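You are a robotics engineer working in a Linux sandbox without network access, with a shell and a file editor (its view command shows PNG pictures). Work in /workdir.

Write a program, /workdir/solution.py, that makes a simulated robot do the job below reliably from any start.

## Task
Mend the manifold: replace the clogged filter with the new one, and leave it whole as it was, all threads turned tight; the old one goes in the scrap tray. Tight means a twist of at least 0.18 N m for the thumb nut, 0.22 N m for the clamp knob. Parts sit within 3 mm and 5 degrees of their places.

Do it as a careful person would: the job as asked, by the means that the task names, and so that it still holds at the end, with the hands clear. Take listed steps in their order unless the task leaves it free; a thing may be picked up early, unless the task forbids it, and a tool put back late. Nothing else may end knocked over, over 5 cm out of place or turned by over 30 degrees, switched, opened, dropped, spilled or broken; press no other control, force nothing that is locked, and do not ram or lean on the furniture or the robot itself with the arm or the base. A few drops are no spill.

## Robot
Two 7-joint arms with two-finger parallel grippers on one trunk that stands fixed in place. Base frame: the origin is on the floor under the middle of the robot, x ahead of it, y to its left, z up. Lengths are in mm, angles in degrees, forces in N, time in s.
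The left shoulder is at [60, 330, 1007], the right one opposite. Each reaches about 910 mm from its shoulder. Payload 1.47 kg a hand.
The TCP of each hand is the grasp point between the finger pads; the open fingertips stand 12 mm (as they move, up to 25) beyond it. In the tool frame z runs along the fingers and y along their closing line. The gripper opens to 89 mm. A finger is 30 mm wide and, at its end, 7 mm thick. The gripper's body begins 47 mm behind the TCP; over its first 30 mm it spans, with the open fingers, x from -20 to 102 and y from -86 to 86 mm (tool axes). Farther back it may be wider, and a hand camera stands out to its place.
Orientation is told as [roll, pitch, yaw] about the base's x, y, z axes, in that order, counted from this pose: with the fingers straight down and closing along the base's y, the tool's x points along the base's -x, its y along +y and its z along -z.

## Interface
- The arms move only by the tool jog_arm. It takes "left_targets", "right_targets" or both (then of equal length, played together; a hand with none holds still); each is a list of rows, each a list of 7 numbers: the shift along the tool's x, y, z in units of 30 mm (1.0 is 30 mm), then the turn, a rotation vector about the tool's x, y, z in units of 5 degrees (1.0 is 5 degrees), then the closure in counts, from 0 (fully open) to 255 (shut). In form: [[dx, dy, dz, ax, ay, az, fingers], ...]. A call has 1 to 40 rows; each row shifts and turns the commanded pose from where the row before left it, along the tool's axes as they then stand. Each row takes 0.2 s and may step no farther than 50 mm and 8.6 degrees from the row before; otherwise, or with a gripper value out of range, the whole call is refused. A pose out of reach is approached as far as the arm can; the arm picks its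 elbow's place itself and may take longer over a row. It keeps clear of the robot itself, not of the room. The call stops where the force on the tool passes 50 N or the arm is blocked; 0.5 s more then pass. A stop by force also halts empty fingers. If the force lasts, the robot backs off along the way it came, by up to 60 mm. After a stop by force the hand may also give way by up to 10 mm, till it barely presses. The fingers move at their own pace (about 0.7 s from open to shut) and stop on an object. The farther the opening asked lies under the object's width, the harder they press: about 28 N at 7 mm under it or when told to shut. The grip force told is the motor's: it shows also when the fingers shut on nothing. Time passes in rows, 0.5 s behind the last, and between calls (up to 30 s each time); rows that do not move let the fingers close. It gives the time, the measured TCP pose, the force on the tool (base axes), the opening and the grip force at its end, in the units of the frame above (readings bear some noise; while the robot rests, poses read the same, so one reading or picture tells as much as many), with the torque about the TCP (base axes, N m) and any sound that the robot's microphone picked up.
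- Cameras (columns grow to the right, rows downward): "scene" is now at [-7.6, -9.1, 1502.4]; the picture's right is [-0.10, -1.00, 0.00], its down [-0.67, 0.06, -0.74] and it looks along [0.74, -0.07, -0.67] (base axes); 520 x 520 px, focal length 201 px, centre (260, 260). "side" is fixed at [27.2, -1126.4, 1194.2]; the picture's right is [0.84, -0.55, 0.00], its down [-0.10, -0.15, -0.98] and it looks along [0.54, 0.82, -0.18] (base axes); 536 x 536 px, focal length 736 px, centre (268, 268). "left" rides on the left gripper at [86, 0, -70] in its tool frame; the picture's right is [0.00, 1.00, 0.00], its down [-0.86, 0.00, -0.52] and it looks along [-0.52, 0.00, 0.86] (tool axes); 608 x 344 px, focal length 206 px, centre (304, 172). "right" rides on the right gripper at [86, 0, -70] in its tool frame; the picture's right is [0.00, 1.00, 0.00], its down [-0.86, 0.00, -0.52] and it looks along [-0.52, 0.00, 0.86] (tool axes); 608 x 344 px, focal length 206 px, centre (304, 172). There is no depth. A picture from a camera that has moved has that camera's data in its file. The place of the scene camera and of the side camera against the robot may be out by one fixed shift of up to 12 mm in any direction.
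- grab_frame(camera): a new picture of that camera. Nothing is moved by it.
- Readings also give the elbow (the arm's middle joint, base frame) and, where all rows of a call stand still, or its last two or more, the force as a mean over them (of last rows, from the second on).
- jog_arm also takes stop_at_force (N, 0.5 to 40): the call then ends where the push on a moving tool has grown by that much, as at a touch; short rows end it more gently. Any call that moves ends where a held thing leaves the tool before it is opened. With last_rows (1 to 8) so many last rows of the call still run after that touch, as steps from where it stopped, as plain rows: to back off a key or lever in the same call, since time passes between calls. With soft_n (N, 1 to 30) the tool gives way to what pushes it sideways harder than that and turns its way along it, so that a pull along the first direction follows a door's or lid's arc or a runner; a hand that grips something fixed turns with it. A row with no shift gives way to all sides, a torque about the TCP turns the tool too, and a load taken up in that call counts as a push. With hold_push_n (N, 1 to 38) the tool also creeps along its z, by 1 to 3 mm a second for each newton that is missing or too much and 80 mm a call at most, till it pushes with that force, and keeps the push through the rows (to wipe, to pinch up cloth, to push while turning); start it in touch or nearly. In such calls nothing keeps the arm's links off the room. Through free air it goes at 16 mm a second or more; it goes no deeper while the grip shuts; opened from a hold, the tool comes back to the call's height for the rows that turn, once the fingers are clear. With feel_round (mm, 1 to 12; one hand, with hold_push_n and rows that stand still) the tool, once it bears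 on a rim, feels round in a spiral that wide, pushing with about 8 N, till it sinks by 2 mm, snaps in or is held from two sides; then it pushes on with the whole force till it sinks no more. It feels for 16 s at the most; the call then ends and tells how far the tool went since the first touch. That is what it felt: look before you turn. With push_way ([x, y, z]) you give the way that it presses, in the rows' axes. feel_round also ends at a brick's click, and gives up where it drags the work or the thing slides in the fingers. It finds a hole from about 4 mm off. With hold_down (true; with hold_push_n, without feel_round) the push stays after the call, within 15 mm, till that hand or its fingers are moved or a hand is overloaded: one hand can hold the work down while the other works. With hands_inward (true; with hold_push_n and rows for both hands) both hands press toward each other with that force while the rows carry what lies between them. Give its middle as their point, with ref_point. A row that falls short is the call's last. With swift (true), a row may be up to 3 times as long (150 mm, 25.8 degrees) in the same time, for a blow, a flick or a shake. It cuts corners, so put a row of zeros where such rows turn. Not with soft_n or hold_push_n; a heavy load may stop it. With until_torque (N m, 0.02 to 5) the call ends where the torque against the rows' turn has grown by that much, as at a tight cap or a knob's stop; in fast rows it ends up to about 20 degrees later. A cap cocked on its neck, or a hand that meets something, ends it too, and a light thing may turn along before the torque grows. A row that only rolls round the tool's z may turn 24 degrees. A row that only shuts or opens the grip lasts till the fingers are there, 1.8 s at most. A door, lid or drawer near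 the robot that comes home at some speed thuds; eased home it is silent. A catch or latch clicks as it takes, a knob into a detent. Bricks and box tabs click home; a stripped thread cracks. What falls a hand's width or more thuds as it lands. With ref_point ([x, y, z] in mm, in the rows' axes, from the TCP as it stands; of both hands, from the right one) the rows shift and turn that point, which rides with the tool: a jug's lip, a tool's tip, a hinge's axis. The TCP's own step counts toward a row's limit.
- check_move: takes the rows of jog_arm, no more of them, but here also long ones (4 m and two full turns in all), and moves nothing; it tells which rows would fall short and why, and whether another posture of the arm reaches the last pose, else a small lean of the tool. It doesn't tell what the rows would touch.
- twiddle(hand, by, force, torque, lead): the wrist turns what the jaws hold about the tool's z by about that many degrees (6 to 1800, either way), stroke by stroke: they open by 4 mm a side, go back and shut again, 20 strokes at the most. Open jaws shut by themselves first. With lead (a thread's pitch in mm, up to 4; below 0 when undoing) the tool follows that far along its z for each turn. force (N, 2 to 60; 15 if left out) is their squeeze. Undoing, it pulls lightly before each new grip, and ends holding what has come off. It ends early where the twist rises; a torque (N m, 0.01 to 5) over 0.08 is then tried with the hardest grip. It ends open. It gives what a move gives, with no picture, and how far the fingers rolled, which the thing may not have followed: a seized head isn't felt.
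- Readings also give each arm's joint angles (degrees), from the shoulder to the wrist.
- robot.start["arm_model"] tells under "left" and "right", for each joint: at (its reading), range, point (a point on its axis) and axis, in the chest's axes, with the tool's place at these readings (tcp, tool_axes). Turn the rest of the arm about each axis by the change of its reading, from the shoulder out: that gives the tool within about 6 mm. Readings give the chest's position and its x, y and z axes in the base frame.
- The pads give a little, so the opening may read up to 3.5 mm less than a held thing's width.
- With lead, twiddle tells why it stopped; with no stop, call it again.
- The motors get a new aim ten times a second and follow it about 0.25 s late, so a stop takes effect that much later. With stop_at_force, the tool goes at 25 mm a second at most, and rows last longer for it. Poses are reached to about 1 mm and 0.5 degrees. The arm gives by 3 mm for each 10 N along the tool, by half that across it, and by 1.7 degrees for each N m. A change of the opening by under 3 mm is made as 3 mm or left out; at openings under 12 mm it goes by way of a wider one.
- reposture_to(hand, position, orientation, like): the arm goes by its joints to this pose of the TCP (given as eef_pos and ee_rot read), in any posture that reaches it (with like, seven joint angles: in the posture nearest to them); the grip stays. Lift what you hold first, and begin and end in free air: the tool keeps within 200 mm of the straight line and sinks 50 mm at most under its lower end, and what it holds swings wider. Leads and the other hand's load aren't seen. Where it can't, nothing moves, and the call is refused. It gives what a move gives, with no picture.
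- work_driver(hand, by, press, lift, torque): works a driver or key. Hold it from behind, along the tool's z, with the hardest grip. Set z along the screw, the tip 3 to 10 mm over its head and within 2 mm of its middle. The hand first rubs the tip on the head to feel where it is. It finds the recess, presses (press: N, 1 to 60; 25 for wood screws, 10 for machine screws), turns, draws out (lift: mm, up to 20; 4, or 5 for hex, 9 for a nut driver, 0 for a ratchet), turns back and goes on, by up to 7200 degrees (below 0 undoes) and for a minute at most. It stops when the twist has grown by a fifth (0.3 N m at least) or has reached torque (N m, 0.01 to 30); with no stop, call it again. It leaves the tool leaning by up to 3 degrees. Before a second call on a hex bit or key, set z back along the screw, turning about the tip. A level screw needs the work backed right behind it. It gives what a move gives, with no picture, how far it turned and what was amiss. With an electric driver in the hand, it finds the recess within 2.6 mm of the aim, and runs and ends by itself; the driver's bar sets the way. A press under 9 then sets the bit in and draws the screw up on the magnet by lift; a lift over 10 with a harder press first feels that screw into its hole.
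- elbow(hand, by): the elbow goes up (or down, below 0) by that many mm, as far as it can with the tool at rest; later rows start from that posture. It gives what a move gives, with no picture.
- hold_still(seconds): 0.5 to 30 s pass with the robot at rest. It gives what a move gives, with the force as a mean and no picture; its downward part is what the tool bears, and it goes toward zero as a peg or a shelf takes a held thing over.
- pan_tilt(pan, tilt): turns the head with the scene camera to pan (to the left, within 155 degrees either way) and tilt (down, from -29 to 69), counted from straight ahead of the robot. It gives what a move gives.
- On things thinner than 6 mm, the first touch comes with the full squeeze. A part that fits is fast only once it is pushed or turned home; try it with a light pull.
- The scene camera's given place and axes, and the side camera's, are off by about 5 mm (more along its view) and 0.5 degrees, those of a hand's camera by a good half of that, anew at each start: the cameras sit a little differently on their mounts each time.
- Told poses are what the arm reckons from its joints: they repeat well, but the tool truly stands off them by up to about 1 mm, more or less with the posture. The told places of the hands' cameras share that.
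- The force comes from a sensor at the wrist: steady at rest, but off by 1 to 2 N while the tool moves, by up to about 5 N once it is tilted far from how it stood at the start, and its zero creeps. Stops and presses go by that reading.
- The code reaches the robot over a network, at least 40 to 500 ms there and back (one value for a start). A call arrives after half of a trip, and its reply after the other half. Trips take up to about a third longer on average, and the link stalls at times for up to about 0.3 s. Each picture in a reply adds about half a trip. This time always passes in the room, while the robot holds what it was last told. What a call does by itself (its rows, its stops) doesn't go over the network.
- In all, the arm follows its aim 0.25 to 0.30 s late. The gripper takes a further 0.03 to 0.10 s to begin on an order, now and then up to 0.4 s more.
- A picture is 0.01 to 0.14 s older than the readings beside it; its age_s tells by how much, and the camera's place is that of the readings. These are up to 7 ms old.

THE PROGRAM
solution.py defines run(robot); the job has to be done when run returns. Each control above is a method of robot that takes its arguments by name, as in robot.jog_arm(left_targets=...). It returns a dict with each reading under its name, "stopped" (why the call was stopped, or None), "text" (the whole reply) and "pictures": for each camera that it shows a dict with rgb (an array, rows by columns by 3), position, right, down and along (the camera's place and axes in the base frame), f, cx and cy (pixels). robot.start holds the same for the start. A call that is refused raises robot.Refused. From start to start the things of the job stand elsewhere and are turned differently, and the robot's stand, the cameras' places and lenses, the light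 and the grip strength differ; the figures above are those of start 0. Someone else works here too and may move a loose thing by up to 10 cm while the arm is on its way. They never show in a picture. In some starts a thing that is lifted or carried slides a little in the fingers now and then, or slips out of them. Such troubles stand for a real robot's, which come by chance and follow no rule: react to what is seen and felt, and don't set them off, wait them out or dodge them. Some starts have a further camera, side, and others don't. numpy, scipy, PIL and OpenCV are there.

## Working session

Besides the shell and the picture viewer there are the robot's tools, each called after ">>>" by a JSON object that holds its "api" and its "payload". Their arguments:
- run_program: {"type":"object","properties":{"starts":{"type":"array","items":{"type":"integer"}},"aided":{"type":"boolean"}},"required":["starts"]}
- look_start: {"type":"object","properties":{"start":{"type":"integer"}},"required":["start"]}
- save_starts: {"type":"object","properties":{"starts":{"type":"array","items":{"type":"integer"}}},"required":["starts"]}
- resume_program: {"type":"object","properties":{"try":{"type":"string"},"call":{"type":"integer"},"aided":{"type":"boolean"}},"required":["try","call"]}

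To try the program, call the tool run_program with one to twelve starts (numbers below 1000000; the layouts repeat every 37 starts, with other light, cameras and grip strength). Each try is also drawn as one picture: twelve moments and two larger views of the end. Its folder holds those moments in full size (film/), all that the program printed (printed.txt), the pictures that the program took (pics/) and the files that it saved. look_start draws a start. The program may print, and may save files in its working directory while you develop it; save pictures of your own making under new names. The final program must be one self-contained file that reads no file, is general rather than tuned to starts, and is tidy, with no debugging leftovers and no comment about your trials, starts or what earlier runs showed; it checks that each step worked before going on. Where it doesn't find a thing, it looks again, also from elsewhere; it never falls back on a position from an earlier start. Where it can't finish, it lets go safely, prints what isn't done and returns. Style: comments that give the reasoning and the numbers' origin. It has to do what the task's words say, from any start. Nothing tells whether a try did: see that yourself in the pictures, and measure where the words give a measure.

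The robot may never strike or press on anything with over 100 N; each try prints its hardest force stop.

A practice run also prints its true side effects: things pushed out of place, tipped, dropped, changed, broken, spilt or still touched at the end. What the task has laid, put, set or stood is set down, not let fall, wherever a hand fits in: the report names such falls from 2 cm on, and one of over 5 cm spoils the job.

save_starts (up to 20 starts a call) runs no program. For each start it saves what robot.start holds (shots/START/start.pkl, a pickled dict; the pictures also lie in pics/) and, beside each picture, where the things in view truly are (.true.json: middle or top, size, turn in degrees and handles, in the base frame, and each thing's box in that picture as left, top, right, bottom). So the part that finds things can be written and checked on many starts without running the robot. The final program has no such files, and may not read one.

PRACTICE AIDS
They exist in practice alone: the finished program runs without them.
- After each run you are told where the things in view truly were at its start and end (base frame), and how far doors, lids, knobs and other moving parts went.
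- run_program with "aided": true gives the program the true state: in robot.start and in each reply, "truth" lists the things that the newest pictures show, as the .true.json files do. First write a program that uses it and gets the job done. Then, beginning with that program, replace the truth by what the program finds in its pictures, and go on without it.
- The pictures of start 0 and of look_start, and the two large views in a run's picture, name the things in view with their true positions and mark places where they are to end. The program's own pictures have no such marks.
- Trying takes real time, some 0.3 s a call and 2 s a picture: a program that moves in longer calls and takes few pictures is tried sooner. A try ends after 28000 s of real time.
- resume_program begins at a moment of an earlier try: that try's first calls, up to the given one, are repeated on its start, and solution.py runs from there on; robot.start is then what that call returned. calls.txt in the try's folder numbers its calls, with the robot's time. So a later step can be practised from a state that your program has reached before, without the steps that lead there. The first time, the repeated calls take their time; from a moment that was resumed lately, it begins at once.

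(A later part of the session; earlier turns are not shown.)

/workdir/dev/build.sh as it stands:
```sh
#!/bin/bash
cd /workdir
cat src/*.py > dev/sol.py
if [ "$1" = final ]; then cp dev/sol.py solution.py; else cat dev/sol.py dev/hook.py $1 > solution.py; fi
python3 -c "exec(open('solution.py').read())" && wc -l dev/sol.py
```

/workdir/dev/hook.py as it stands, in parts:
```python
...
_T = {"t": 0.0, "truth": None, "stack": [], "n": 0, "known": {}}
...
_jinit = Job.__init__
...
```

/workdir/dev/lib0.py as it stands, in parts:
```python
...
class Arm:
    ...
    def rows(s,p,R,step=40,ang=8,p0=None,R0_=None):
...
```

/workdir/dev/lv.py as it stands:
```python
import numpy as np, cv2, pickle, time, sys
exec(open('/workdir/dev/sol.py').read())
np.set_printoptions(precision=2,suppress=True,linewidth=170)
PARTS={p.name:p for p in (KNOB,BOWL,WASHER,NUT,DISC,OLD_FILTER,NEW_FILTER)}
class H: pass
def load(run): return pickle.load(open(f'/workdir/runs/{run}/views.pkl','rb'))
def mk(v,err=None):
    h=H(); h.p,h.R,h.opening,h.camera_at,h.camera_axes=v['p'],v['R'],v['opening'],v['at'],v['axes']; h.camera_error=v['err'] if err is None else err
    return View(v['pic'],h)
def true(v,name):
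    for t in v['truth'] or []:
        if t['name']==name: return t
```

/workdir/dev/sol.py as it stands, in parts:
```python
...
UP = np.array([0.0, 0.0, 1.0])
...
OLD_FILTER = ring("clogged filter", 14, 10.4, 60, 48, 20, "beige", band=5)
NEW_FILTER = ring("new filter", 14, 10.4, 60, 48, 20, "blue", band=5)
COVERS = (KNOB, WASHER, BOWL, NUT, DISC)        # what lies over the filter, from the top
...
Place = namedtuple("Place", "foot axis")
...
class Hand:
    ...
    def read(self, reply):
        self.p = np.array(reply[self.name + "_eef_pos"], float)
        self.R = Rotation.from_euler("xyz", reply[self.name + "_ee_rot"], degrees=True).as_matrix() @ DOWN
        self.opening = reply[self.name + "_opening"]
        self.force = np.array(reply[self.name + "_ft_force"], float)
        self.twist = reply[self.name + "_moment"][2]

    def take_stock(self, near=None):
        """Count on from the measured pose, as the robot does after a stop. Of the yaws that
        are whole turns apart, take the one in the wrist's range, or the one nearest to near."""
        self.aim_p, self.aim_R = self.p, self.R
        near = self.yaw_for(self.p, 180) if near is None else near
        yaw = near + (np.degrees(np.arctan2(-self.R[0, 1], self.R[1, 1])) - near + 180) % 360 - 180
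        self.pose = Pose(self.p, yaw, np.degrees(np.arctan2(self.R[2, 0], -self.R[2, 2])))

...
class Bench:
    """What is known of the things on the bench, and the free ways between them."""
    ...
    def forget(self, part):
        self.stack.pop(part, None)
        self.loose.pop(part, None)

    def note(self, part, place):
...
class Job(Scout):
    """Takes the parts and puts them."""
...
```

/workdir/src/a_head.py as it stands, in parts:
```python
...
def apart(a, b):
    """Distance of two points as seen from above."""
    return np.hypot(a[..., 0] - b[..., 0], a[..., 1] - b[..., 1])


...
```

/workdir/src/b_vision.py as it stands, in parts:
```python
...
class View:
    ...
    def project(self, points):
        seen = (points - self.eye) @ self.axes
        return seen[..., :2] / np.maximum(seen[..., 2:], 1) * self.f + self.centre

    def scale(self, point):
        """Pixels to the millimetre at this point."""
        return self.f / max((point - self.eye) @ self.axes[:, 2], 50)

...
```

View /workdir/dev/m.png

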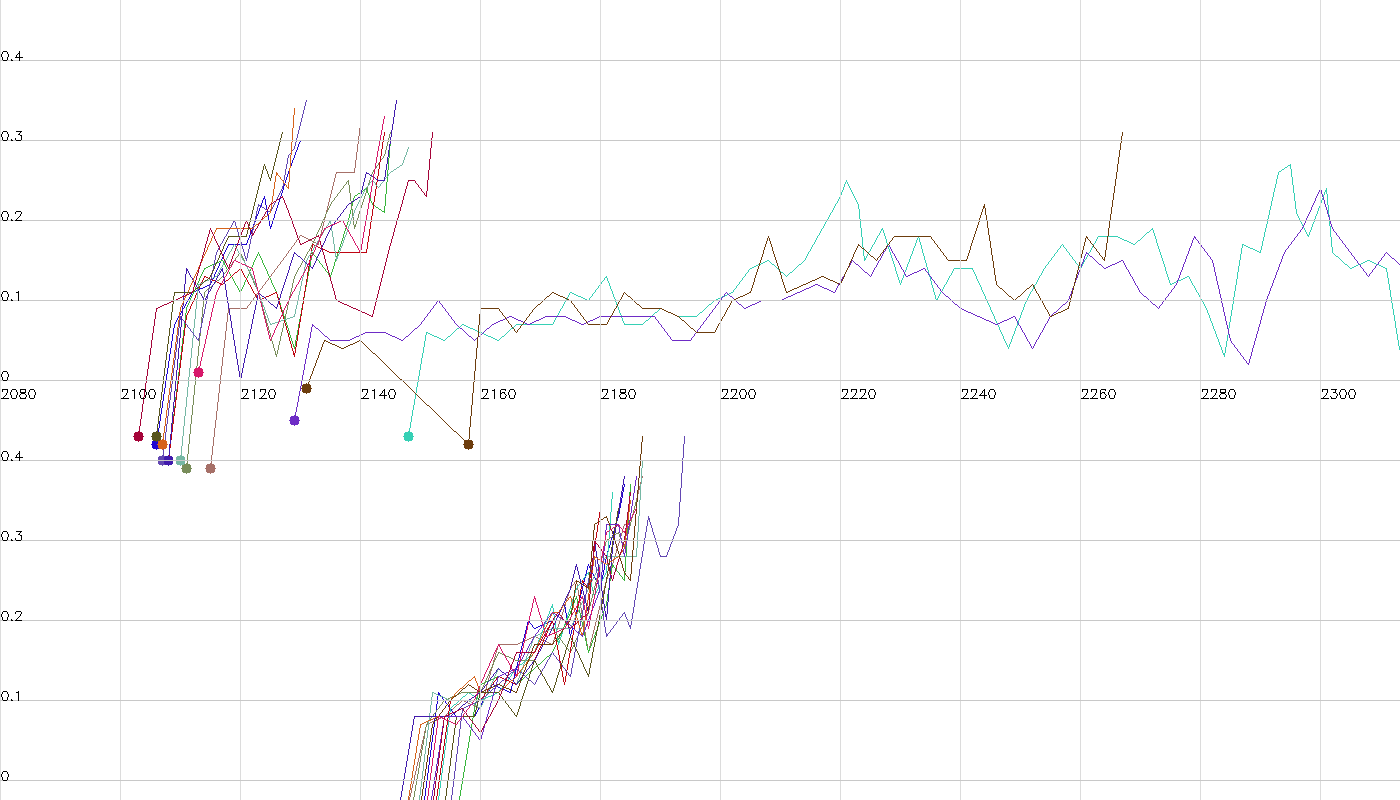

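```bash
cd /workdir; grep -n -A70 "> unscrew(right,thumb" runs/020_start30/trace.txt | grep -B12 -m1 "< unscrew" | cut -c1-170; cat > solution.py <<'EOF'
def run(robot):
    w = robot.start["right_opening"]; name = "thumb nut" if w < 30 else "clamp knob"
    shut = (89.8 - (w - 9)) / 0.3545; wide = (89.8 - (w + 12)) / 0.3545
    def jog(rows, **k): return robot.jog_arm(right_targets=rows, **k)
    def yaw():
        T = {t["name"]: t for t in robot.grab_frame(camera="right")["truth"]}
        n, d = T[name], T.get("end disc", T.get("fiber washer", {}))
        return f"[{n['yaw']:.0f} d{d.get('yaw')}]"
    jog([[0]*6+[wide]]); r = jog([[0,0,0,0,0,-4.5,wide]]*8+[[0]*6+[wide]]); z = r["right_moment"][2]; jog([[0]*6+[shut]])
    out = [f"{yaw()}"]
    for i in range(30):
        r = jog([[0,0,0,0,0,0.6,shut],[0]*6+[shut]])
        out.append(f"{r['right_moment'][2]-z:.2f}/{r['right_opening']}" + (f" {yaw()}" if i % 2 == 1 else ""))
        if r['right_moment'][2]-z > 0.36: break
    print(name, " ".join(out))
EOF
```

```text
277-  363.8 #191    roll(right,270,0.75) = True err [-0.34 0.33 1.15] z 888.6 yaw -23 F [-0.60 0.50 -0.10] M 0.030 w 25.2 g 27.7
278-  363.8 #191    > comes_up(right,-0.10)
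279-  364.9 #192     go(right,([640.24 -100.13 892.60],-23.39,0),bound=True) = True err [-0.34 0.33 -4.00] z 888.6 yaw -23 F [3.30 2.50 -6.80] M -0.020 w 25.2 g 27.7
280-  366.8 #193     go(right,([640.24 -100.13 888.60],-23.39,0),bound=True) = True err [-0.34 0.33 0.00] z 888.6 yaw -23 F [-2.60 -0.10 -2.50] M -0.020 w 25.2 g 27.7
281-  366.8 #193    < comes_up = False 
282-  372.0 #195    roll(right,-270) = True err [0.16 0.53 0.20] z 888.8 yaw -293 F [-0.20 0.30 0.00] M 0.010 w 38.4 g 0.2
283-  373.2 #196    go(right,([640.24 -100.13 887.45],-293.39,0)) = True err [0.46 0.63 0.95] z 888.4 yaw -293 F [-0.30 0.30 -0.10] M 0.000 w 38.4 g 0.0
284-  374.8 #197    grip(right,thumb nut,([640.24 -100.13 860.60],[0.00 0.00 1.00])) = True err [0.36 0.63 0.95] z 888.4 yaw -293 F [-0.30 0.20 0.00] M 0.000 w 25.2 g 27.
285-  378.1 #198    roll(right,270,0.75) = True err [0.16 0.23 1.20] z 889.4 yaw -23 F [0.10 0.10 -0.40] M 0.000 w 25.2 g 27.4
286-  378.1 #198    > comes_up(right,-0.10)
287-  379.2 #199     go(right,([640.24 -100.13 893.40],-23.39,0),bound=True) = True err [0.06 0.13 1.20] z 894.6 yaw -23 F [-0.10 0.20 -0.50] M 0.000 w 25.2 g 28.1
288-  379.2 #199    < comes_up = True 
289-  379.2 #199   < unscrew = True 
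```

>>> {"api": "resume_program", "payload": {"try": "020_start31", "call": 153, "aided": true}}

```text
start 31: the program ran to its end; ended at 320 s after 49 calls; force stops 0; side effects: mf nut is still touched; picture: runs/027_start31/film.png
truly, at the start (base frame, mm): bowl seal middle [640.0, -50.0, 782.0], turned -90.0 degrees; new filter middle [683.0, -320.0, 770.0], turned -21.0 degrees; filter bowl middle [640.0, -50.0, 831.0], turned -90.0 degrees; fiber washer middle [640.0, -50.0, 880.0], turned -90.0 degrees; clamp knob middle [640.0, -50.0, 894.0], turned -90.0 degrees; scrap top [615.0, 263.0, 744.0], turned -60.0 degrees
truly, at the end (base frame, mm): bowl seal middle [640.0, -50.0, 782.0], turned -90.0 degrees; new filter middle [683.0, -320.0, 770.0], turned -21.0 degrees; end disc middle [640.0, -50.0, 851.0], turned -106.0 degrees; filter bowl middle [581.0, 91.0, 787.0], turned -91.0 degrees; fiber washer middle [670.0, -200.0, 742.0], turned -88.0 degrees; thumb nut middle [640.0, -50.0, 859.0], turned -132.0 degrees; clamp knob middle [581.0, -190.0, 752.0], turned 169.0 degrees; clogged filter middle [640.0, -50.0, 818.0], turned -97.0 degrees; scrap top [615.0, 263.0, 744.0], turned -60.0 degrees; scrap tray middle [615.0, 263.0, 755.0], turned -60.0 degrees; leaflet middle [991.0, 28.0, 873.0], turned -82.0 degrees
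thumb nut [-90 d-90.0] 0.07/25.6 0.09/25.6 [-96 d-91.0] 0.10/25.6 0.06/25.6 [-102 d-92.0] 0.13/25.6 0.17/25.6 [-108 d-94.0] 0.11/25.6 0.23/25.6 [-114 d-95.0] 0.12/25.6 0.14/25.6 [-120 d-97.0] 0.22/25.6 0.16/25.6 [-123 d-98.0] 0.14/25.6 0.15/25.9 [-125 d-100.0] 0.13/25.9 0.14/25.9 [-126 d-101.0] 0.11/25.9 0.07/25.6 [-126 d-101.0] 0.08/25.6 0.07/25.2 [-127 d-101.0] 0.14/25.2 0.15/25.2 [-128 d-102.0] 0.19/25.6 0.15/25.6 [-129 d-104.0] 0.14/25.6 0.20/25.9 [-131 d-105.0] 0.12/25.9 0.13/25.9 [-132 d-106.0] 0.13/25.9 0.10/25.6 [-132 d-106.0]
```

>>> {"api": "resume_program", "payload": {"try": "020_start31", "call": 47, "aided": true}}

```text
start 31: the program ran to its end; ended at 99 s after 16 calls; force stops 0; side effects: mf knob is still touched; picture: runs/028_start31/film.png
truly, at the start (base frame, mm): bowl seal middle [640.0, -50.0, 782.0], turned -90.0 degrees; new filter middle [683.0, -320.0, 770.0], turned -21.0 degrees; filter bowl middle [640.0, -50.0, 831.0], turned -90.0 degrees; fiber washer middle [640.0, -50.0, 880.0], turned -90.0 degrees; clamp knob middle [640.0, -50.0, 894.0], turned -90.0 degrees; scrap top [615.0, 263.0, 744.0], turned -60.0 degrees
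truly, at the end (base frame, mm): bowl seal middle [640.0, -50.0, 782.0], turned -90.0 degrees; new filter middle [683.0, -320.0, 770.0], turned -21.0 degrees; filter bowl middle [640.0, -50.0, 831.0], turned -90.0 degrees; fiber washer middle [640.0, -50.0, 880.0], turned -90.0 degrees; clamp knob middle [640.0, -50.0, 894.0], turned -113.0 degrees; scrap top [615.0, 263.0, 744.0], turned -60.0 degrees; scrap tray middle [615.0, 263.0, 755.0], turned -60.0 degrees; leaflet middle [991.0, 28.0, 873.0], turned -82.0 degrees
clamp knob [-90 d-90.0] 0.18/38.2 0.14/37.4 [-96 d-90.0] 0.21/37.4 0.19/37.4 [-101 d-90.0] 0.29/38.2 0.30/38.2 [-107 d-90.0] 0.32/38.2 0.48/38.2 [-113 d-90.0]
```

```bash
cd /workdir; cat > dev/st.py <<'EOF'
exec(open('/workdir/dev/lv.py').read())
import glob,os
for d in sorted(glob.glob('runs/020_*')+glob.glob('runs/016_*')):
    V=load(os.path.basename(d)); out=[]
    t=true(V[3],'clamp knob'); c=np.array(t['centre'][:2])
    for v in V:
        if v['stack'] and v['stack'][-1].startswith('put_on_post') and v['stack'][0].split(':')[1] in('new filter','end disc','thumb nut'):
            s=''
            for n in ('new filter','end disc','thumb nut'):
                t=true(v,n)
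                if t and apart(np.array(t['centre']),c)<5: s+=f"{n.split()[1][0]}({t['centre'][0]-c[0]:.0f},{t['centre'][1]-c[1]:.0f},{t['centre'][2]:.0f},y{t['yaw']:.0f},t{t['tilt']})"
            out.append(s)
    print(d[5:],' | '.join(out))
EOF
python3 dev/st.py
```

```text
016_start0 f(0,0,818,y-157,t0) | f(0,0,818,y-157,t0)d(0,0,851,y-74,t0) | f(0,0,818,y-157,t0)d(0,0,851,y-75,t0)n(0,0,859,y-17,t0)
016_start19 f(1,0,818,y-77,t0) | f(1,0,818,y-77,t0)d(0,0,851,y-73,t0) | f(1,0,818,y-77,t0)d(0,0,851,y-74,t0)n(0,0,859,y-10,t0)
016_start22 f(0,0,818,y-49,t0) | f(0,0,818,y-49,t0)d(0,0,851,y-73,t0) | f(0,0,818,y-68,t0)d(0,0,851,y-117,t0)n(0,0,859,y-131,t0)
016_start23 
020_start23 f(0,0,818,y-168,t0) | f(0,0,818,y-168,t0)d(0,0,851,y-59,t0) | f(0,0,818,y-168,t0)d(0,0,851,y-60,t0)n(0,0,859,y-16,t0)
020_start24 f(0,1,818,y31,t0) | f(0,1,818,y31,t0)d(0,0,851,y-75,t0) | f(0,1,818,y31,t0)d(0,0,851,y-75,t0)n(0,0,859,y-15,t0)
020_start25 f(1,0,818,y66,t0) | f(1,0,818,y66,t0)d(0,0,851,y-52,t0) | f(1,0,818,y66,t0)d(0,0,851,y-53,t0)n(0,0,859,y-19,t0)
020_start26 f(1,1,818,y149,t0) | f(1,1,818,y149,t0)d(0,0,851,y-51,t0) | f(1,1,818,y149,t0)d(0,0,851,y-51,t0)n(0,0,859,y-17,t0)
020_start27 f(-1,-1,818,y64,t0) | f(-1,-1,818,y64,t0)d(0,0,851,y-42,t0) | f(-1,-1,818,y64,t0)d(0,0,851,y-43,t0)n(0,0,859,y-27,t0)
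020_start28 f(1,-1,818,y127,t0) | f(1,-1,818,y127,t0)d(0,0,851,y-45,t0) | f(1,-1,818,y127,t0)d(0,0,851,y-45,t0)n(0,0,859,y-11,t0)
020_start29 f(0,1,818,y-43,t0) | f(0,1,818,y-43,t0)d(0,0,851,y-58,t0) | f(0,1,818,y-43,t0)d(0,0,851,y-58,t0)n(0,0,859,y-35,t0)
020_start30 f(-1,0,818,y7,t0) | f(-1,0,818,y7,t0)d(0,0,851,y-75,t0) | f(-1,0,818,y7,t0)d(0,0,851,y-75,t0)n(0,0,859,y-33,t0)
020_start31 f(0,0,818,y4,t0) | f(0,0,818,y4,t0)d(0,0,851,y-75,t0) | f(0,0,818,y-12,t0)d(0,0,851,y-113,t0)n(0,0,859,y-121,t0)
020_start32 f(0,0,818,y-135,t0) | f(0,0,818,y-135,t0)d(0,0,851,y-74,t0) | f(0,0,818,y-135,t0)d(0,0,851,y-74,t0)n(0,0,859,y-30,t0)
020_start33 f(0,0,818,y58,t0) | f(0,0,818,y58,t0)d(0,0,851,y-74,t0) | f(0,0,818,y48,t0)d(0,0,851,y-98,t0)n(0,0,859,y-110,t0)
020_start35 f(1,0,818,y118,t0) | f(1,0,818,y118,t0)d(0,0,851,y-75,t0) | f(1,0,818,y118,t0)d(0,0,851,y-75,t0)n(0,0,859,y-15,t0)
```

```bash
cd /workdir; for d in runs/016_start{0,19,22} runs/020_*; do echo -n "${d:5} "; grep -m1 "< calibrate" $d/trace.txt | sed -E 's/.*post \[([^]]*)\].*/\1/' | tr '\n' ' '; grep -B3 -A1 -m1 "> screw_tight(.*thumb" $d/trace.txt | grep -v "screw_tight\|check_grip" | sed -E 's/.*(go|roll)\(.* = (True|False) err (\[[^]]*\]) z ([0-9.]+) yaw ([-0-9]+) F (\[[^]]*\]) M ([-0-9.]+) w ([0-9.]+).*/z\4 F\6 M\7 w\8|/' | tail -2 | tr '\n' ' '; echo; done
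```

```text
016_start0 689.82 -99.60 739.23 z885.7 F[0.10 -0.30 1.50] M-0.010 w26.0| z884.9 F[0.10 -0.80 0.90] M0.000 w26.0| 
016_start19 690.02 -149.97 740.44 z891.0 F[-0.10 0.30 -0.10] M0.000 w25.2| z890.3 F[-0.10 1.20 0.10] M-0.020 w25.2| 
016_start22 639.92 -149.37 741.52 z888.9 F[0.00 -0.10 0.30] M-0.010 w25.2| z887.8 F[0.30 -0.50 0.60] M0.000 w25.2| 
020_start23 639.78 -49.90 740.31 z887.4 F[0.30 0.10 0.70] M-0.010 w25.9| z886.7 F[0.20 0.50 1.10] M0.000 w25.9| 
020_start24 639.88 -49.87 740.34 z887.1 F[-0.10 -0.30 0.30] M0.010 w26.0| z886.4 F[0.00 -0.50 -0.10] M-0.020 w26.0| 
020_start25 639.78 -100.15 739.32 z885.5 F[0.40 -0.30 0.70] M0.000 w25.9| z884.7 F[-0.20 0.00 2.50] M-0.030 w25.9| 
020_start26 639.95 -49.57 740.43 z887.0 F[-0.40 0.50 -0.40] M0.010 w26.1| z886.2 F[-0.50 0.50 -0.70] M0.000 w26.1| 
020_start27 640.62 0.46 740.22 z886.7 F[-0.20 3.90 0.10] M0.010 w25.1| z885.9 F[0.20 2.70 -0.70] M-0.020 w25.1| 
020_start28 639.62 -0.36 739.74 z886.4 F[0.10 0.70 0.60] M-0.010 w25.9| z885.6 F[-0.20 0.10 0.30] M-0.040 w25.9| 
020_start29 690.13 -100.20 739.91 z886.5 F[0.60 0.10 1.00] M0.030 w25.2| z885.8 F[0.40 0.10 0.90] M0.030 w25.2| 
020_start30 640.24 -100.13 740.60 z887.6 F[0.30 0.00 0.60] M0.000 w25.2| z887.0 F[-0.50 0.40 2.30] M0.020 w25.2| 
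020_start31 639.76 -49.81 739.91 z886.8 F[-0.30 -0.60 0.40] M0.030 w25.9| z886.0 F[-0.60 -2.80 0.30] M0.040 w25.9| 
020_start32 640.06 -150.47 740.13 z886.7 F[0.50 0.10 0.70] M0.000 w25.8| z886.0 F[0.60 -0.30 -0.10] M0.000 w25.8| 
020_start33 640.07 -100.17 739.99 z886.5 F[0.20 0.80 0.80] M0.000 w25.8| z885.9 F[0.50 0.20 2.70] M0.010 w25.8| 
020_start35 639.23 -50.15 739.42 z886.4 F[0.30 -0.80 0.10] M0.030 w25.9| z885.6 F[-0.70 -0.60 -0.30] M0.040 w25.9| 
```

```bash
cd /workdir; cat > solution.py <<'EOF'
def run(robot):
    w = robot.start["right_opening"]; name = "thumb nut" if w < 30 else "clamp knob"
    shut = (89.8 - (w - 9)) / 0.3545; wide = (89.8 - (w + 12)) / 0.3545
    def jog(rows, **k): return robot.jog_arm(right_targets=rows + [[0]*6+[rows[-1][6]]], **k)
    def yaw():
        T = {t["name"]: t for t in robot.grab_frame(camera="right")["truth"]}
        n, d = T[name], T.get("end disc", T.get("fiber washer", {}))
        return f"[{n['yaw']:.0f} d{d.get('yaw')}]"
    def roll(deg, pace, **k):
        n = int(abs(deg) / pace + 0.999); return jog([[0,0,-deg/360/30/n,0,0,-deg/5/n,shut]]*n, **k)
    jog([[0]*6+[wide]]); r = jog([[0,0,0,0,0,-4.5,wide]]*2); z = r["right_moment"][2]; jog([[0]*6+[shut]])
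    out = [yaw()]
    roll(192, 8); out.append(yaw())
    r = roll(-230, 8, until_torque=0.1); out.append(f"stop {bool(r['stopped'])} " + yaw())
    for i in range(16):
        r = roll(-3, 3)
        out.append(f"{r['right_moment'][2]-z:.2f}/{r['right_opening']}" + (f" {yaw()}" if i % 2 == 1 else ""))
        if r['right_moment'][2]-z > 0.36: break
    print(name, " ".join(out))
EOF
```

```text
(no output)
```

>>> {"api": "resume_program", "payload": {"try": "020_start31", "call": 153, "aided": true}}

```text
start 31: the program ran to its end; ended at 314 s after 32 calls; force stops 0; side effects: mf nut is still touched; picture: runs/029_start31/film.png
truly, at the start (base frame, mm): bowl seal middle [640.0, -50.0, 782.0], turned -90.0 degrees; new filter middle [683.0, -320.0, 770.0], turned -21.0 degrees; filter bowl middle [640.0, -50.0, 831.0], turned -90.0 degrees; fiber washer middle [640.0, -50.0, 880.0], turned -90.0 degrees; clamp knob middle [640.0, -50.0, 894.0], turned -90.0 degrees; scrap top [615.0, 263.0, 744.0], turned -60.0 degrees
truly, at the end (base frame, mm): bowl seal middle [640.0, -50.0, 782.0], turned -90.0 degrees; new filter middle [683.0, -320.0, 770.0], turned -21.0 degrees; end disc middle [640.0, -50.0, 851.0], turned -98.0 degrees; filter bowl middle [581.0, 91.0, 787.0], turned -91.0 degrees; fiber washer middle [670.0, -200.0, 742.0], turned -88.0 degrees; thumb nut middle [640.0, -50.0, 859.0], turned -110.0 degrees; clamp knob middle [581.0, -190.0, 752.0], turned 169.0 degrees; clogged filter middle [640.0, -50.0, 818.0], turned -93.0 degrees; scrap top [615.0, 263.0, 744.0], turned -60.0 degrees; scrap tray middle [615.0, 263.0, 755.0], turned -60.0 degrees; leaflet middle [991.0, 28.0, 873.0], turned -82.0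 degrees
thumb nut [-90 d-90.0] [102 d-89.0] stop True [-75 d-90.0] 0.06/25.9 0.07/25.6 [-80 d-91.0] 0.06/25.6 0.05/25.6 [-80 d-91.0] 0.08/25.2 0.09/25.2 [-83 d-92.0] 0.08/25.2 0.11/25.2 [-89 d-93.0] 0.10/25.2 0.15/25.2 [-94 d-94.0] 0.08/25.2 0.10/25.2 [-100 d-96.0] 0.15/25.2 0.14/25.2 [-105 d-97.0] 0.14/25.2 0.09/25.2 [-110 d-98.0]
```

>>> {"api": "resume_program", "payload": {"try": "020_start30", "call": 413, "aided": true}}

```text
start 30: the program ran to its end; ended at 820 s after 32 calls; force stops 0; side effects: mf nut is still touched; picture: runs/030_start30/film.png
truly, at the start (base frame, mm): bowl seal middle [640.0, -100.0, 782.0], turned -90.0 degrees; new filter middle [661.0, -277.0, 770.0], turned -11.0 degrees; filter bowl middle [640.0, -100.0, 831.0], turned -90.0 degrees; fiber washer middle [640.0, -100.0, 880.0], turned -90.0 degrees; clamp knob middle [640.0, -100.0, 894.0], turned -90.0 degrees; scrap top [722.0, 234.0, 744.0], turned -99.0 degrees
truly, at the end (base frame, mm): bowl seal middle [640.0, -100.0, 782.0], turned -90.0 degrees; new filter middle [639.0, -100.0, 818.0], turned 7.0 degrees; end disc middle [640.0, -100.0, 851.0], turned -75.0 degrees; filter bowl middle [581.0, -400.0, 787.0], turned -89.0 degrees; fiber washer middle [750.0, -209.0, 742.0], turned -69.0 degrees; thumb nut middle [640.0, -100.0, 859.0], turned -35.0 degrees; clamp knob middle [580.0, 39.0, 752.0], turned 179.0 degrees; clogged filter middle [721.0, 238.0, 774.0], turned -96.0 degrees; scrap top [722.0, 234.0, 744.0], turned -99.0 degrees; scrap tray middle [722.0, 234.0, 755.0], turned -99.0 degrees; leaflet middle [1003.0, -196.0, 873.0], turned -100.0 degrees
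thumb nut [-33 d-75.0] [140 d-75.0] stop True [-14 d-75.0] 0.06/25.2 0.15/25.2 [-19 d-75.0] 0.14/25.2 0.14/25.2 [-24 d-75.0] 0.17/25.2 0.23/25.2 [-29 d-75.0] 0.22/25.2 0.25/25.2 [-33 d-75.0] 0.25/25.6 0.26/25.6 [-34 d-75.0] 0.24/26.0 0.16/26.0 [-35 d-75.0] 0.13/26.0 0.12/26.0 [-35 d-75.0] 0.09/25.6 0.02/25.6 [-35 d-75.0]
```

```bash
cd /workdir; cat > dev/exp_thread.py <<'EOF'
def run(robot):
    w = 25.5; name = "thumb nut"
    shut = (89.8 - (w - 9)) / 0.3545; wide = (89.8 - (w + 12)) / 0.3545
    S = {"c": shut}
    def jog(rows, **k): return robot.jog_arm(right_targets=rows + [[0]*6+[S["c"]]], **k)
    def yaw():
        T = {t["name"]: t for t in robot.grab_frame(camera="right")["truth"]}
        n, d = T[name], T.get("end disc", {})
        return f"[{n['yaw']:.0f} z{n['centre'][2]:.0f} d{d.get('yaw')}]"
    def roll(deg, pace, rise=None, **k):
        n = int(abs(deg) / pace + 0.999); rise = deg / 360 if rise is None else rise
        return jog([[0,0,-rise/30/n,0,0,-deg/5/n,S["c"]]]*n, **k)
    def fingers(c): S["c"] = c; return jog([])
    def screw(pre=0):
        out = []
        jog([[0,0,1/30,0,0,0,shut]]*14, stop_at_force=5); out.append(yaw())
        if pre: roll(pre, 8, 0)
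        for k in range(7):
            roll(-270 - (pre if k == 0 else 0), 23.9, -0.75 - (k == 0)); fingers(wide); z = roll(270, 23.9, 1.0*(k == 0))["right_moment"][2]; fingers(shut)
        out.append(yaw())
        r = roll(-270, 8, until_torque=0.1); out.append(f"stop {bool(r['stopped'])} " + yaw())
        for i in range(8):
            r = roll(-3, 3); out.append(f"{r['right_moment'][2]-z:.2f}" + (f" {yaw()}" if i % 4 == 3 else ""))
        print(" ".join(out))
    screw()
EOF
cp dev/exp_thread.py solution.py
```

```text
(no output)
```

>>> {"api": "resume_program", "payload": {"try": "020_start30", "call": 199, "aided": true}}

```text
start 30: the program ran to its end; ended at 466 s after 43 calls; force stops 0; side effects: mf nut is still touched; picture: runs/031_start30/film.png
truly, at the start (base frame, mm): bowl seal middle [640.0, -100.0, 782.0], turned -90.0 degrees; new filter middle [661.0, -277.0, 770.0], turned -11.0 degrees; filter bowl middle [640.0, -100.0, 831.0], turned -90.0 degrees; fiber washer middle [640.0, -100.0, 880.0], turned -90.0 degrees; clamp knob middle [640.0, -100.0, 894.0], turned -90.0 degrees; scrap top [722.0, 234.0, 744.0], turned -99.0 degrees
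truly, at the end (base frame, mm): bowl seal middle [640.0, -100.0, 782.0], turned -90.0 degrees; new filter middle [661.0, -277.0, 770.0], turned -11.0 degrees; end disc middle [640.0, -100.0, 851.0], turned -94.0 degrees; filter bowl middle [581.0, -400.0, 787.0], turned -89.0 degrees; fiber washer middle [750.0, -209.0, 742.0], turned -69.0 degrees; thumb nut middle [640.0, -100.0, 859.0], turned 166.0 degrees; clamp knob middle [580.0, 39.0, 752.0], turned 179.0 degrees; clogged filter middle [640.0, -100.0, 818.0], turned -91.0 degrees; scrap top [722.0, 234.0, 744.0], turned -99.0 degrees; scrap tray middle [722.0, 234.0, 755.0], turned -99.0 degrees; leaflet middle [1003.0, -196.0, 873.0], turned -100.0 degrees
[172 z865 d-90.0] [82 z860 d-90.0] stop True [-170 z859 d-90.0] 0.09 0.07 0.07 0.09 [178 z859 d-92.0] 0.08 0.10 0.08 0.13 [166 z859 d-94.0]
```

```bash
cd /workdir; cat > dev/c7.py <<'EOF'
exec(open('/workdir/dev/lv.py').read())
V=load('020_start30'); tiles=[]
for i,v in enumerate(V):
    s=v['stack']
    if s and (s[0] in('bring:clogged filter','bring:new filter') ):
        w=mk(v); p=np.array([640,-100,740+60.]); sc=w.scale(p); u,vv=w.project(p).astype(int)
        print(i,s[-2:],round(sc,2),u,vv)
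        if 0<u<608 and 0<vv<344 and sc>0.7:
            im=cv2.copyMakeBorder(v['pic']['rgb'],80,80,80,80,cv2.BORDER_CONSTANT)
            im=cv2.resize(im[vv+80-50:vv+80+50,u+80-50:u+80+50],(400,400),interpolation=cv2.INTER_CUBIC)
            cv2.putText(im,str(i),(5,20),0,0.7,(255,255,0),2); tiles.append(im)
while len(tiles)%4: tiles.append(0*tiles[0])
cv2.imwrite('/workdir/dev/m.png',np.vstack([np.hstack(tiles[i:i+4]) for i in range(0,len(tiles),4)])[...,::-1])
EOF
python3 dev/c7.py; grep -n -A12 "> thread_on" runs/020_start30/trace.txt | grep "go(\|thread_on" | head -12 | cut -c1-200
```

```text
31 ['take_off:clogged filter', 'lift:'] 1.37 299 185
32 ['lift:', 'check_grip:'] 0.81 300 128
33 ['park:', 'check_grip:'] 2.47 85 -45
34 ['bring:clogged filter', 'park:'] 2.38 95 -47
35 ['bring:clogged filter', 'sight:clogged filter'] 1.19 164 32
36 ['pick:clogged filter', 'measure:clogged filter'] 1.2 266 361
37 ['pick:clogged filter', 'measure:clogged filter'] 1.29 121 251
38 ['pick:clogged filter', 'lift:'] 1.6 76 296
39 ['lift:', 'check_grip:'] 1.25 127 251
40 ['put_in_tray:', 'check_grip:'] 2.63 1008 -317
41 ['bring:clogged filter', 'put_in_tray:'] 2.58 990 -317
42 ['bring:new filter', 'sight:new filter'] 0.99 125 148
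43 ['pick:new filter', 'measure:new filter'] 4.12 267 -442
44 ['pick:new filter', 'measure:new filter'] 1.48 36 205
45 ['pick:new filter', 'lift:'] 1.82 -25 243
46 ['lift:', 'check_grip:'] 1.4 50 198
47 ['thread_on:', 'check_grip:'] 0.8 301 128
48 ['bring:new filter', 'put_on_post:'] 0.95 300 142
524:  555.6 #304   > thread_on(right,-158.39)
531-  557.0 #306    go(right,([640.14 -100.17 963.80],-158.39,0.00)) = True err [-0.24 -0.53 -0.10] z 963.7 yaw -158 F [-0.10 0.00 -0.50] M 0.010 w 27.2 g 27.3
532-  573.8 #308    go(right,([640.14 -100.17 847.80],-158.39,0.00),pace=1.50,touch=5,bound=True) = False err [0.00 0.00 0.00] z 853.7 yaw -158 F [0.10 -0.10 0.00] M 0.010 w 27.2 g 27.8
533-  573.8 #308   < thread_on = True 
534-  577.8 #310   go(right,([640.30 -99.90 928.70],-158.20,-0.00),pace=10) = True err [-0.50 -0.70 0.60] z 929.3 yaw -158 F [-0.20 0.00 -0.30] M 0.000 w 41.6 g 0.0
582:  609.8 #332   > thread_on(right,-158.39)
588-  611.2 #334    go(right,([640.16 -100.16 923.50],-158.39,0.00)) = True err [0.24 -0.74 0.60] z 924.1 yaw -158 F [-0.20 0.00 -0.30] M 0.010 w 31.6 g 27.1
589-  623.7 #336    go(right,([640.16 -100.16 867.50],-158.39,0.00),pace=1.00,touch=5,bound=True) = False err [0.00 0.00 0.00] z 873.6 yaw -158 F [-0.20 0.10 0.50] M 0.000 w 31.6 g 27.3
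590-  623.7 #336   < thread_on = True 
591-  626.9 #338   go(right,([640.90 -100.10 928.07],-158.40,-0.10),pace=10) = True err [-0.70 -0.10 0.23] z 928.3 yaw -158 F [-0.10 0.00 -0.20] M 0.000 w 45.6 g 0.1
643:  670.9 #363   > thread_on(right,-23.39)
649-  672.4 #365    go(right,([640.04 -100.04 925.90],-23.39,0.00)) = True err [0.26 0.34 0.20] z 926.1 yaw -23 F [-0.20 -0.10 -0.50] M 0.010 w 25.2 g 27.2
```

View /workdir/dev/m.png

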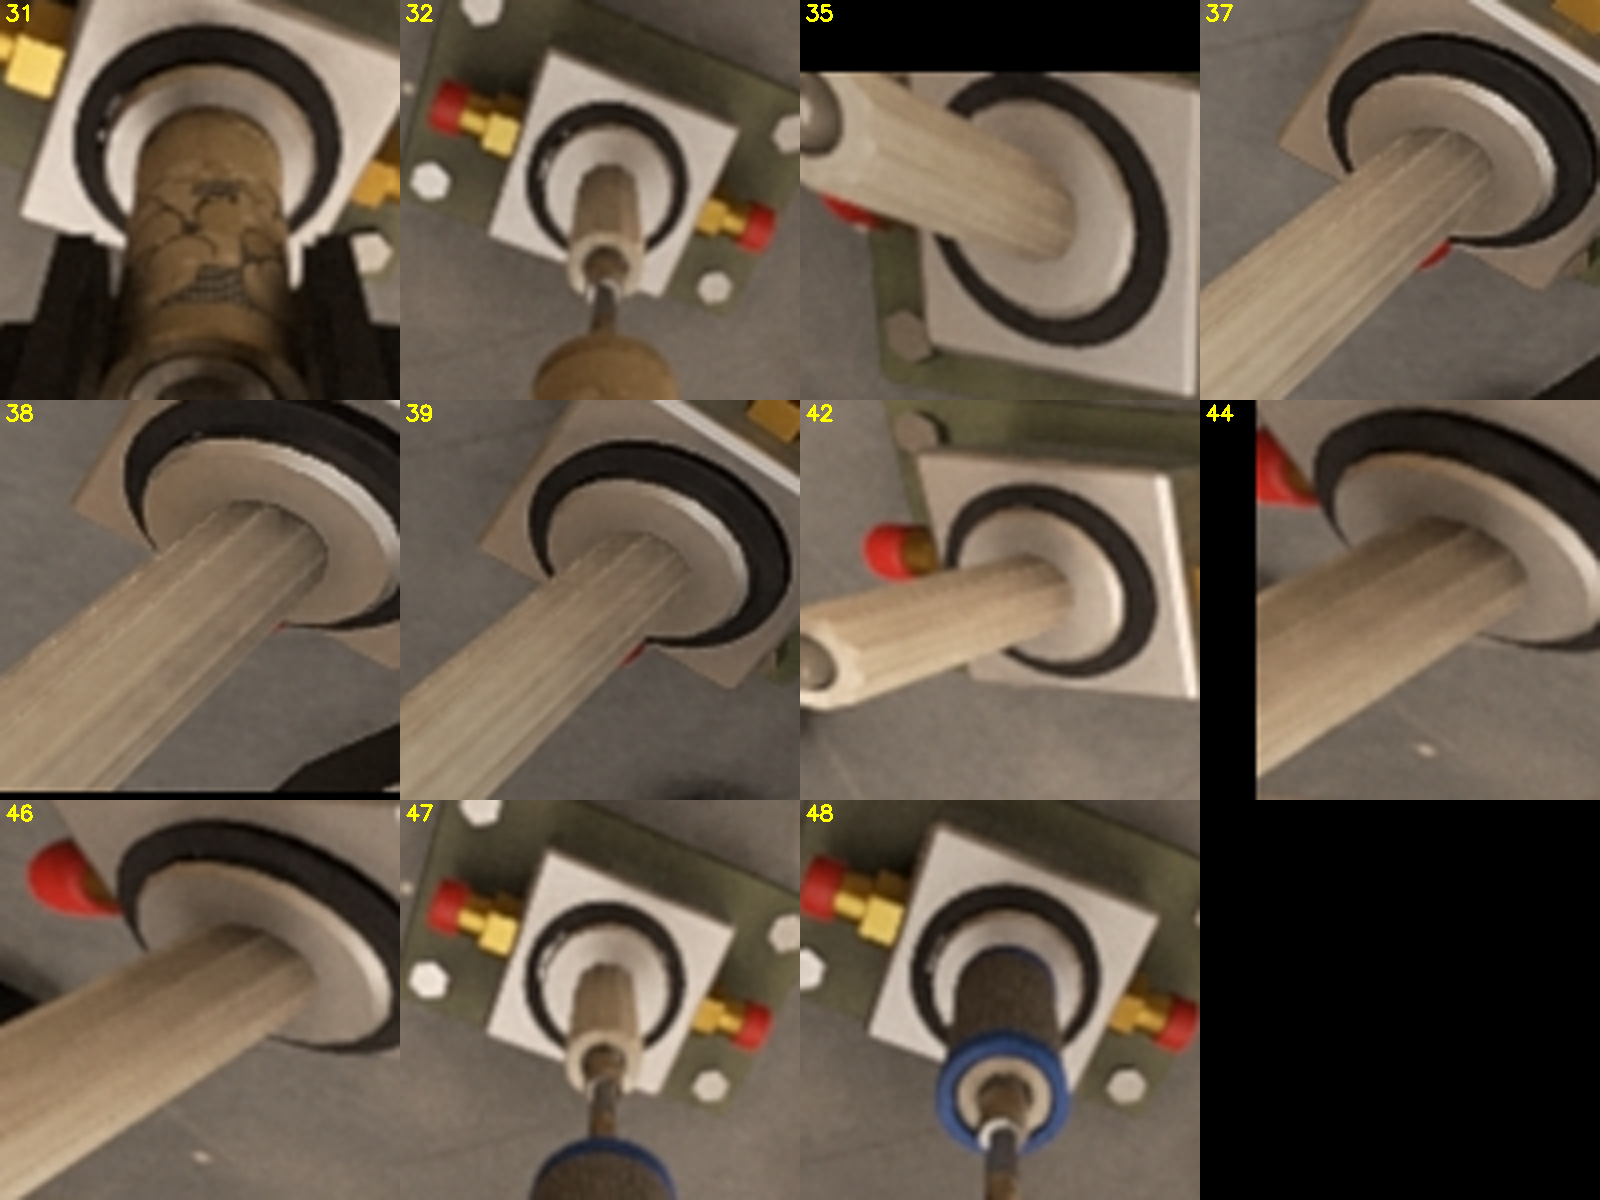

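```bash
cd /workdir; cat > dev/exp_lib.py <<'EOF'
class X:
    def __init__(s, robot): s.robot = robot; s.c = s.cnt(16.5)
    def cnt(s, w): return (89.8 - w) / 0.3545
    def jog(s, rows, **k): return s.robot.jog_arm(right_targets=rows + [[0]*6+[s.c]], **k)
    def fingers(s, w): s.c = s.cnt(w); return s.jog([])
    def down(s, d, **k):
        n = int(abs(d) / 2 + 1); return s.jog([[0,0,d/30/n,0,0,0,s.c]]*n, **k)
    def roll(s, deg, pace, rise=None, **k):
        n = int(abs(deg) / pace + 0.999); rise = deg / 360 if rise is None else rise
        return s.jog([[0,0,-rise/30/n,0,0,-deg/5/n,s.c]]*n, **k)
    def yaw(s):
        T = {t["name"]: t for t in s.robot.grab_frame(camera="right")["truth"]}
        return "[" + " ".join(f"{n.split()[1][0]}{T[n]['yaw']:.0f}" for n in ("thumb nut", "end disc", "new filter") if n in T) + "]"
    def profile(s, n, step=-3, every=3):
        s.fingers(38); z = s.jog([])["right_moment"][2]; s.fingers(16.5); out = [s.yaw()]
        for i in range(n):
            r = s.roll(step, 3); out.append(f"{r['right_moment'][2]-z:.2f}" + (f" {s.yaw()}" if i % every == every - 1 else ""))
        print(" ".join(out))
EOF
cat dev/exp_lib.py - > solution.py <<'EOF'
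def run(robot):
    x = X(robot)
    x.fingers(46); x.roll(90, 23, 0); x.down(7); r = x.fingers(23); print(r["right_opening"], x.yaw())
    for i in range(3): r = x.roll(-3, 3, 0); print(r["right_moment"][2], x.yaw(), end=" ")
    x.fingers(46); x.down(-7)
    x.profile(15)
EOF
```

```text
(no output)
```

>>> {"api": "resume_program", "payload": {"try": "020_start30", "call": 413, "aided": true}}

```text
start 30: the program ran to its end; ended at 820 s after 37 calls; force stops 0; side effects: mf nut is still touched; picture: runs/032_start30/film.png
truly, at the start (base frame, mm): bowl seal middle [640.0, -100.0, 782.0], turned -90.0 degrees; new filter middle [661.0, -277.0, 770.0], turned -11.0 degrees; filter bowl middle [640.0, -100.0, 831.0], turned -90.0 degrees; fiber washer middle [640.0, -100.0, 880.0], turned -90.0 degrees; clamp knob middle [640.0, -100.0, 894.0], turned -90.0 degrees; scrap top [722.0, 234.0, 744.0], turned -99.0 degrees
truly, at the end (base frame, mm): bowl seal middle [640.0, -100.0, 782.0], turned -90.0 degrees; new filter middle [639.0, -100.0, 818.0], turned 7.0 degrees; end disc middle [640.0, -100.0, 851.0], turned -75.0 degrees; filter bowl middle [581.0, -400.0, 787.0], turned -89.0 degrees; fiber washer middle [750.0, -209.0, 742.0], turned -69.0 degrees; thumb nut middle [640.0, -100.0, 859.0], turned -37.0 degrees; clamp knob middle [580.0, 39.0, 752.0], turned 179.0 degrees; clogged filter middle [721.0, 238.0, 774.0], turned -96.0 degrees; scrap top [722.0, 234.0, 744.0], turned -99.0 degrees; scrap tray middle [722.0, 234.0, 755.0], turned -99.0 degrees; leaflet middle [1003.0, -196.0, 873.0], turned -100.0 degrees
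31.6 [n-33 d-75 f7]
0.22 [n-33 d-75 f7] 0.15 [n-33 d-75 f7] 0.27 [n-33 d-75 f7] [n-33 d-75 f7] 0.23 0.17 0.15 [n-33 d-75 f7] 0.11 -0.01 0.15 [n-34 d-75 f7] 0.23 0.27 0.26 [n-36 d-75 f7] 0.29 0.20 0.23 [n-37 d-75 f7] 0.18 0.17 0.08 [n-37 d-75 f7]
```

```bash
cd /workdir; grep "< calibrate\|< survey" runs/020_start30/trace.txt | cut -c1-250; grep "^ *[0-9.]* #[0-9]* *> bring" runs/020_start30/trace.txt
cat > dev/mkresume.py <<'EOF'
"""mkresume.py run step_index [extra.py] -> solution.py that goes on from the start of that bring step; prints the call"""
import sys,re,subprocess
run,k=sys.argv[1],int(sys.argv[2])
L=open(f'/workdir/runs/{run}/trace.txt').read().split('\n')
nums=lambda s:[float(x) for x in re.findall(r'-?\d+\.\d+',s)]
cams=[nums(l.split('cam')[1]) for l in L if '< calibrate' in l]
sv=nums(next(l for l in L if '< survey' in l).split('=')[1])
hands=[re.search(r'calibrate\((\w+)',l)[1] for l in L if '> calibrate' in l]
br=[i for i,l in enumerate(L) if '> bring' in l]; i=br[k-1]
call=int(re.search(r'#(\d+)',L[i])[1]); T={}
for l in L[:i]:
    m=re.search(r'TRUTH ([a-z ]+) (\[.*\])',l)
    if m: T[m[1]]=eval(m[2])
extra=f'''
_steps = Job.steps
def _resume_init(s, robot):
    _T["job"] = s; _T["n"] = {call}
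    st = dict(robot.start); st.setdefault("chest position", [0.1, 0.1, 1006.8])
    pics = {{}}
    for c in ("left", "right"):
        r = robot.r.grab_frame(camera=c); pics[c] = r["pictures"][c]
        for q, v in r.items(): st.setdefault(q, v)
    st["pictures"] = pics; robot.start = st
    _jinit(s, robot)
    a = np.array({sv}); s.bench = b = Bench(a[:3], a[3:6], (a[6:9], a[9:12]), (a[12:15], a[15:18]))
    for n, e in zip({hands}, {cams}):
        h = next(h for h in s.hands if h.name == n); h.camera_error = np.array(e); h.take_stock()
        h.closure = float(np.clip((89.8 - h.opening) / 0.3545, 0, 255))
    s.main = next(h for h in s.hands if h.name == {hands[0]!r})
    T = {T}
    for p in (*COVERS, OLD_FILTER, NEW_FILTER):
        if p.name in T:
            c = np.array(T[p.name]); f = c - p.height / 2 * UP
            if apart(c, b.post) < 5: b.forget(p); b.stack[p] = p.seat
            else: b.note(p, Place(np.append(f[:2], b.level if f[2] < 742.5 else b.tray[2]), UP))
Job.__init__ = _resume_init
Job.steps = lambda s: _steps(s)[{k}:]
'''
if len(sys.argv)>3: extra+=open(sys.argv[3]).read()
open('/tmp/extra.py','w').write(extra); subprocess.run(['/workdir/dev/build.sh','/tmp/extra.py']); print('call',call,L[i])
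EOF
cat > /tmp/x1.py <<'EOF'
Job.steps = lambda s: [x for x in _steps(s) if x[0] == "fit the thumb nut"]
EOF
python3 dev/mkresume.py 020_start30 8 /tmp/x1.py
```

```text
   53.3 #31   < calibrate = None post [640.24 -100.13 740.60] cam [1.50 0.55 0.55 0.40 0.05 -0.03]
   67.9 #40   < calibrate = None post [640.24 -100.13 740.60] cam [1.46 -0.09 -3.93 0.16 0.34 -0.42]
   67.9 #40  < survey = None post [640.24 -100.13 740.60] tray [722.00 237.40 744.60] leaflet ([903.13 -182.00 0.00],[0.99 -0.17 0.00]) edge ([481.59 -47.00 0.00],[1.00 -0.00 0.00])
   67.9 #40  > bring(clamp knob,fn,None)
  195.2 #105 > bring(fiber washer,fn,None)
  228.1 #126 > bring(filter bowl,fn,None)
  265.8 #147 > bring(thumb nut,fn,None)
  398.1 #212 > bring(end disc,fn,None)
  434.9 #233 > bring(clogged filter,fn,fn)
  520.6 #283 > bring(new filter,fn,fn)
  577.8 #311 > bring(end disc,fn,fn)
  626.9 #339 > bring(thumb nut,fn,fn)
  786.7 #416 > bring(filter bowl,fn,fn)
  843.8 #444 > bring(fiber washer,fn,fn)
  886.1 #472 > bring(clamp knob,fn,fn)
1471 dev/sol.py
call 311   577.8 #311 > bring(end disc,fn,fn)
```

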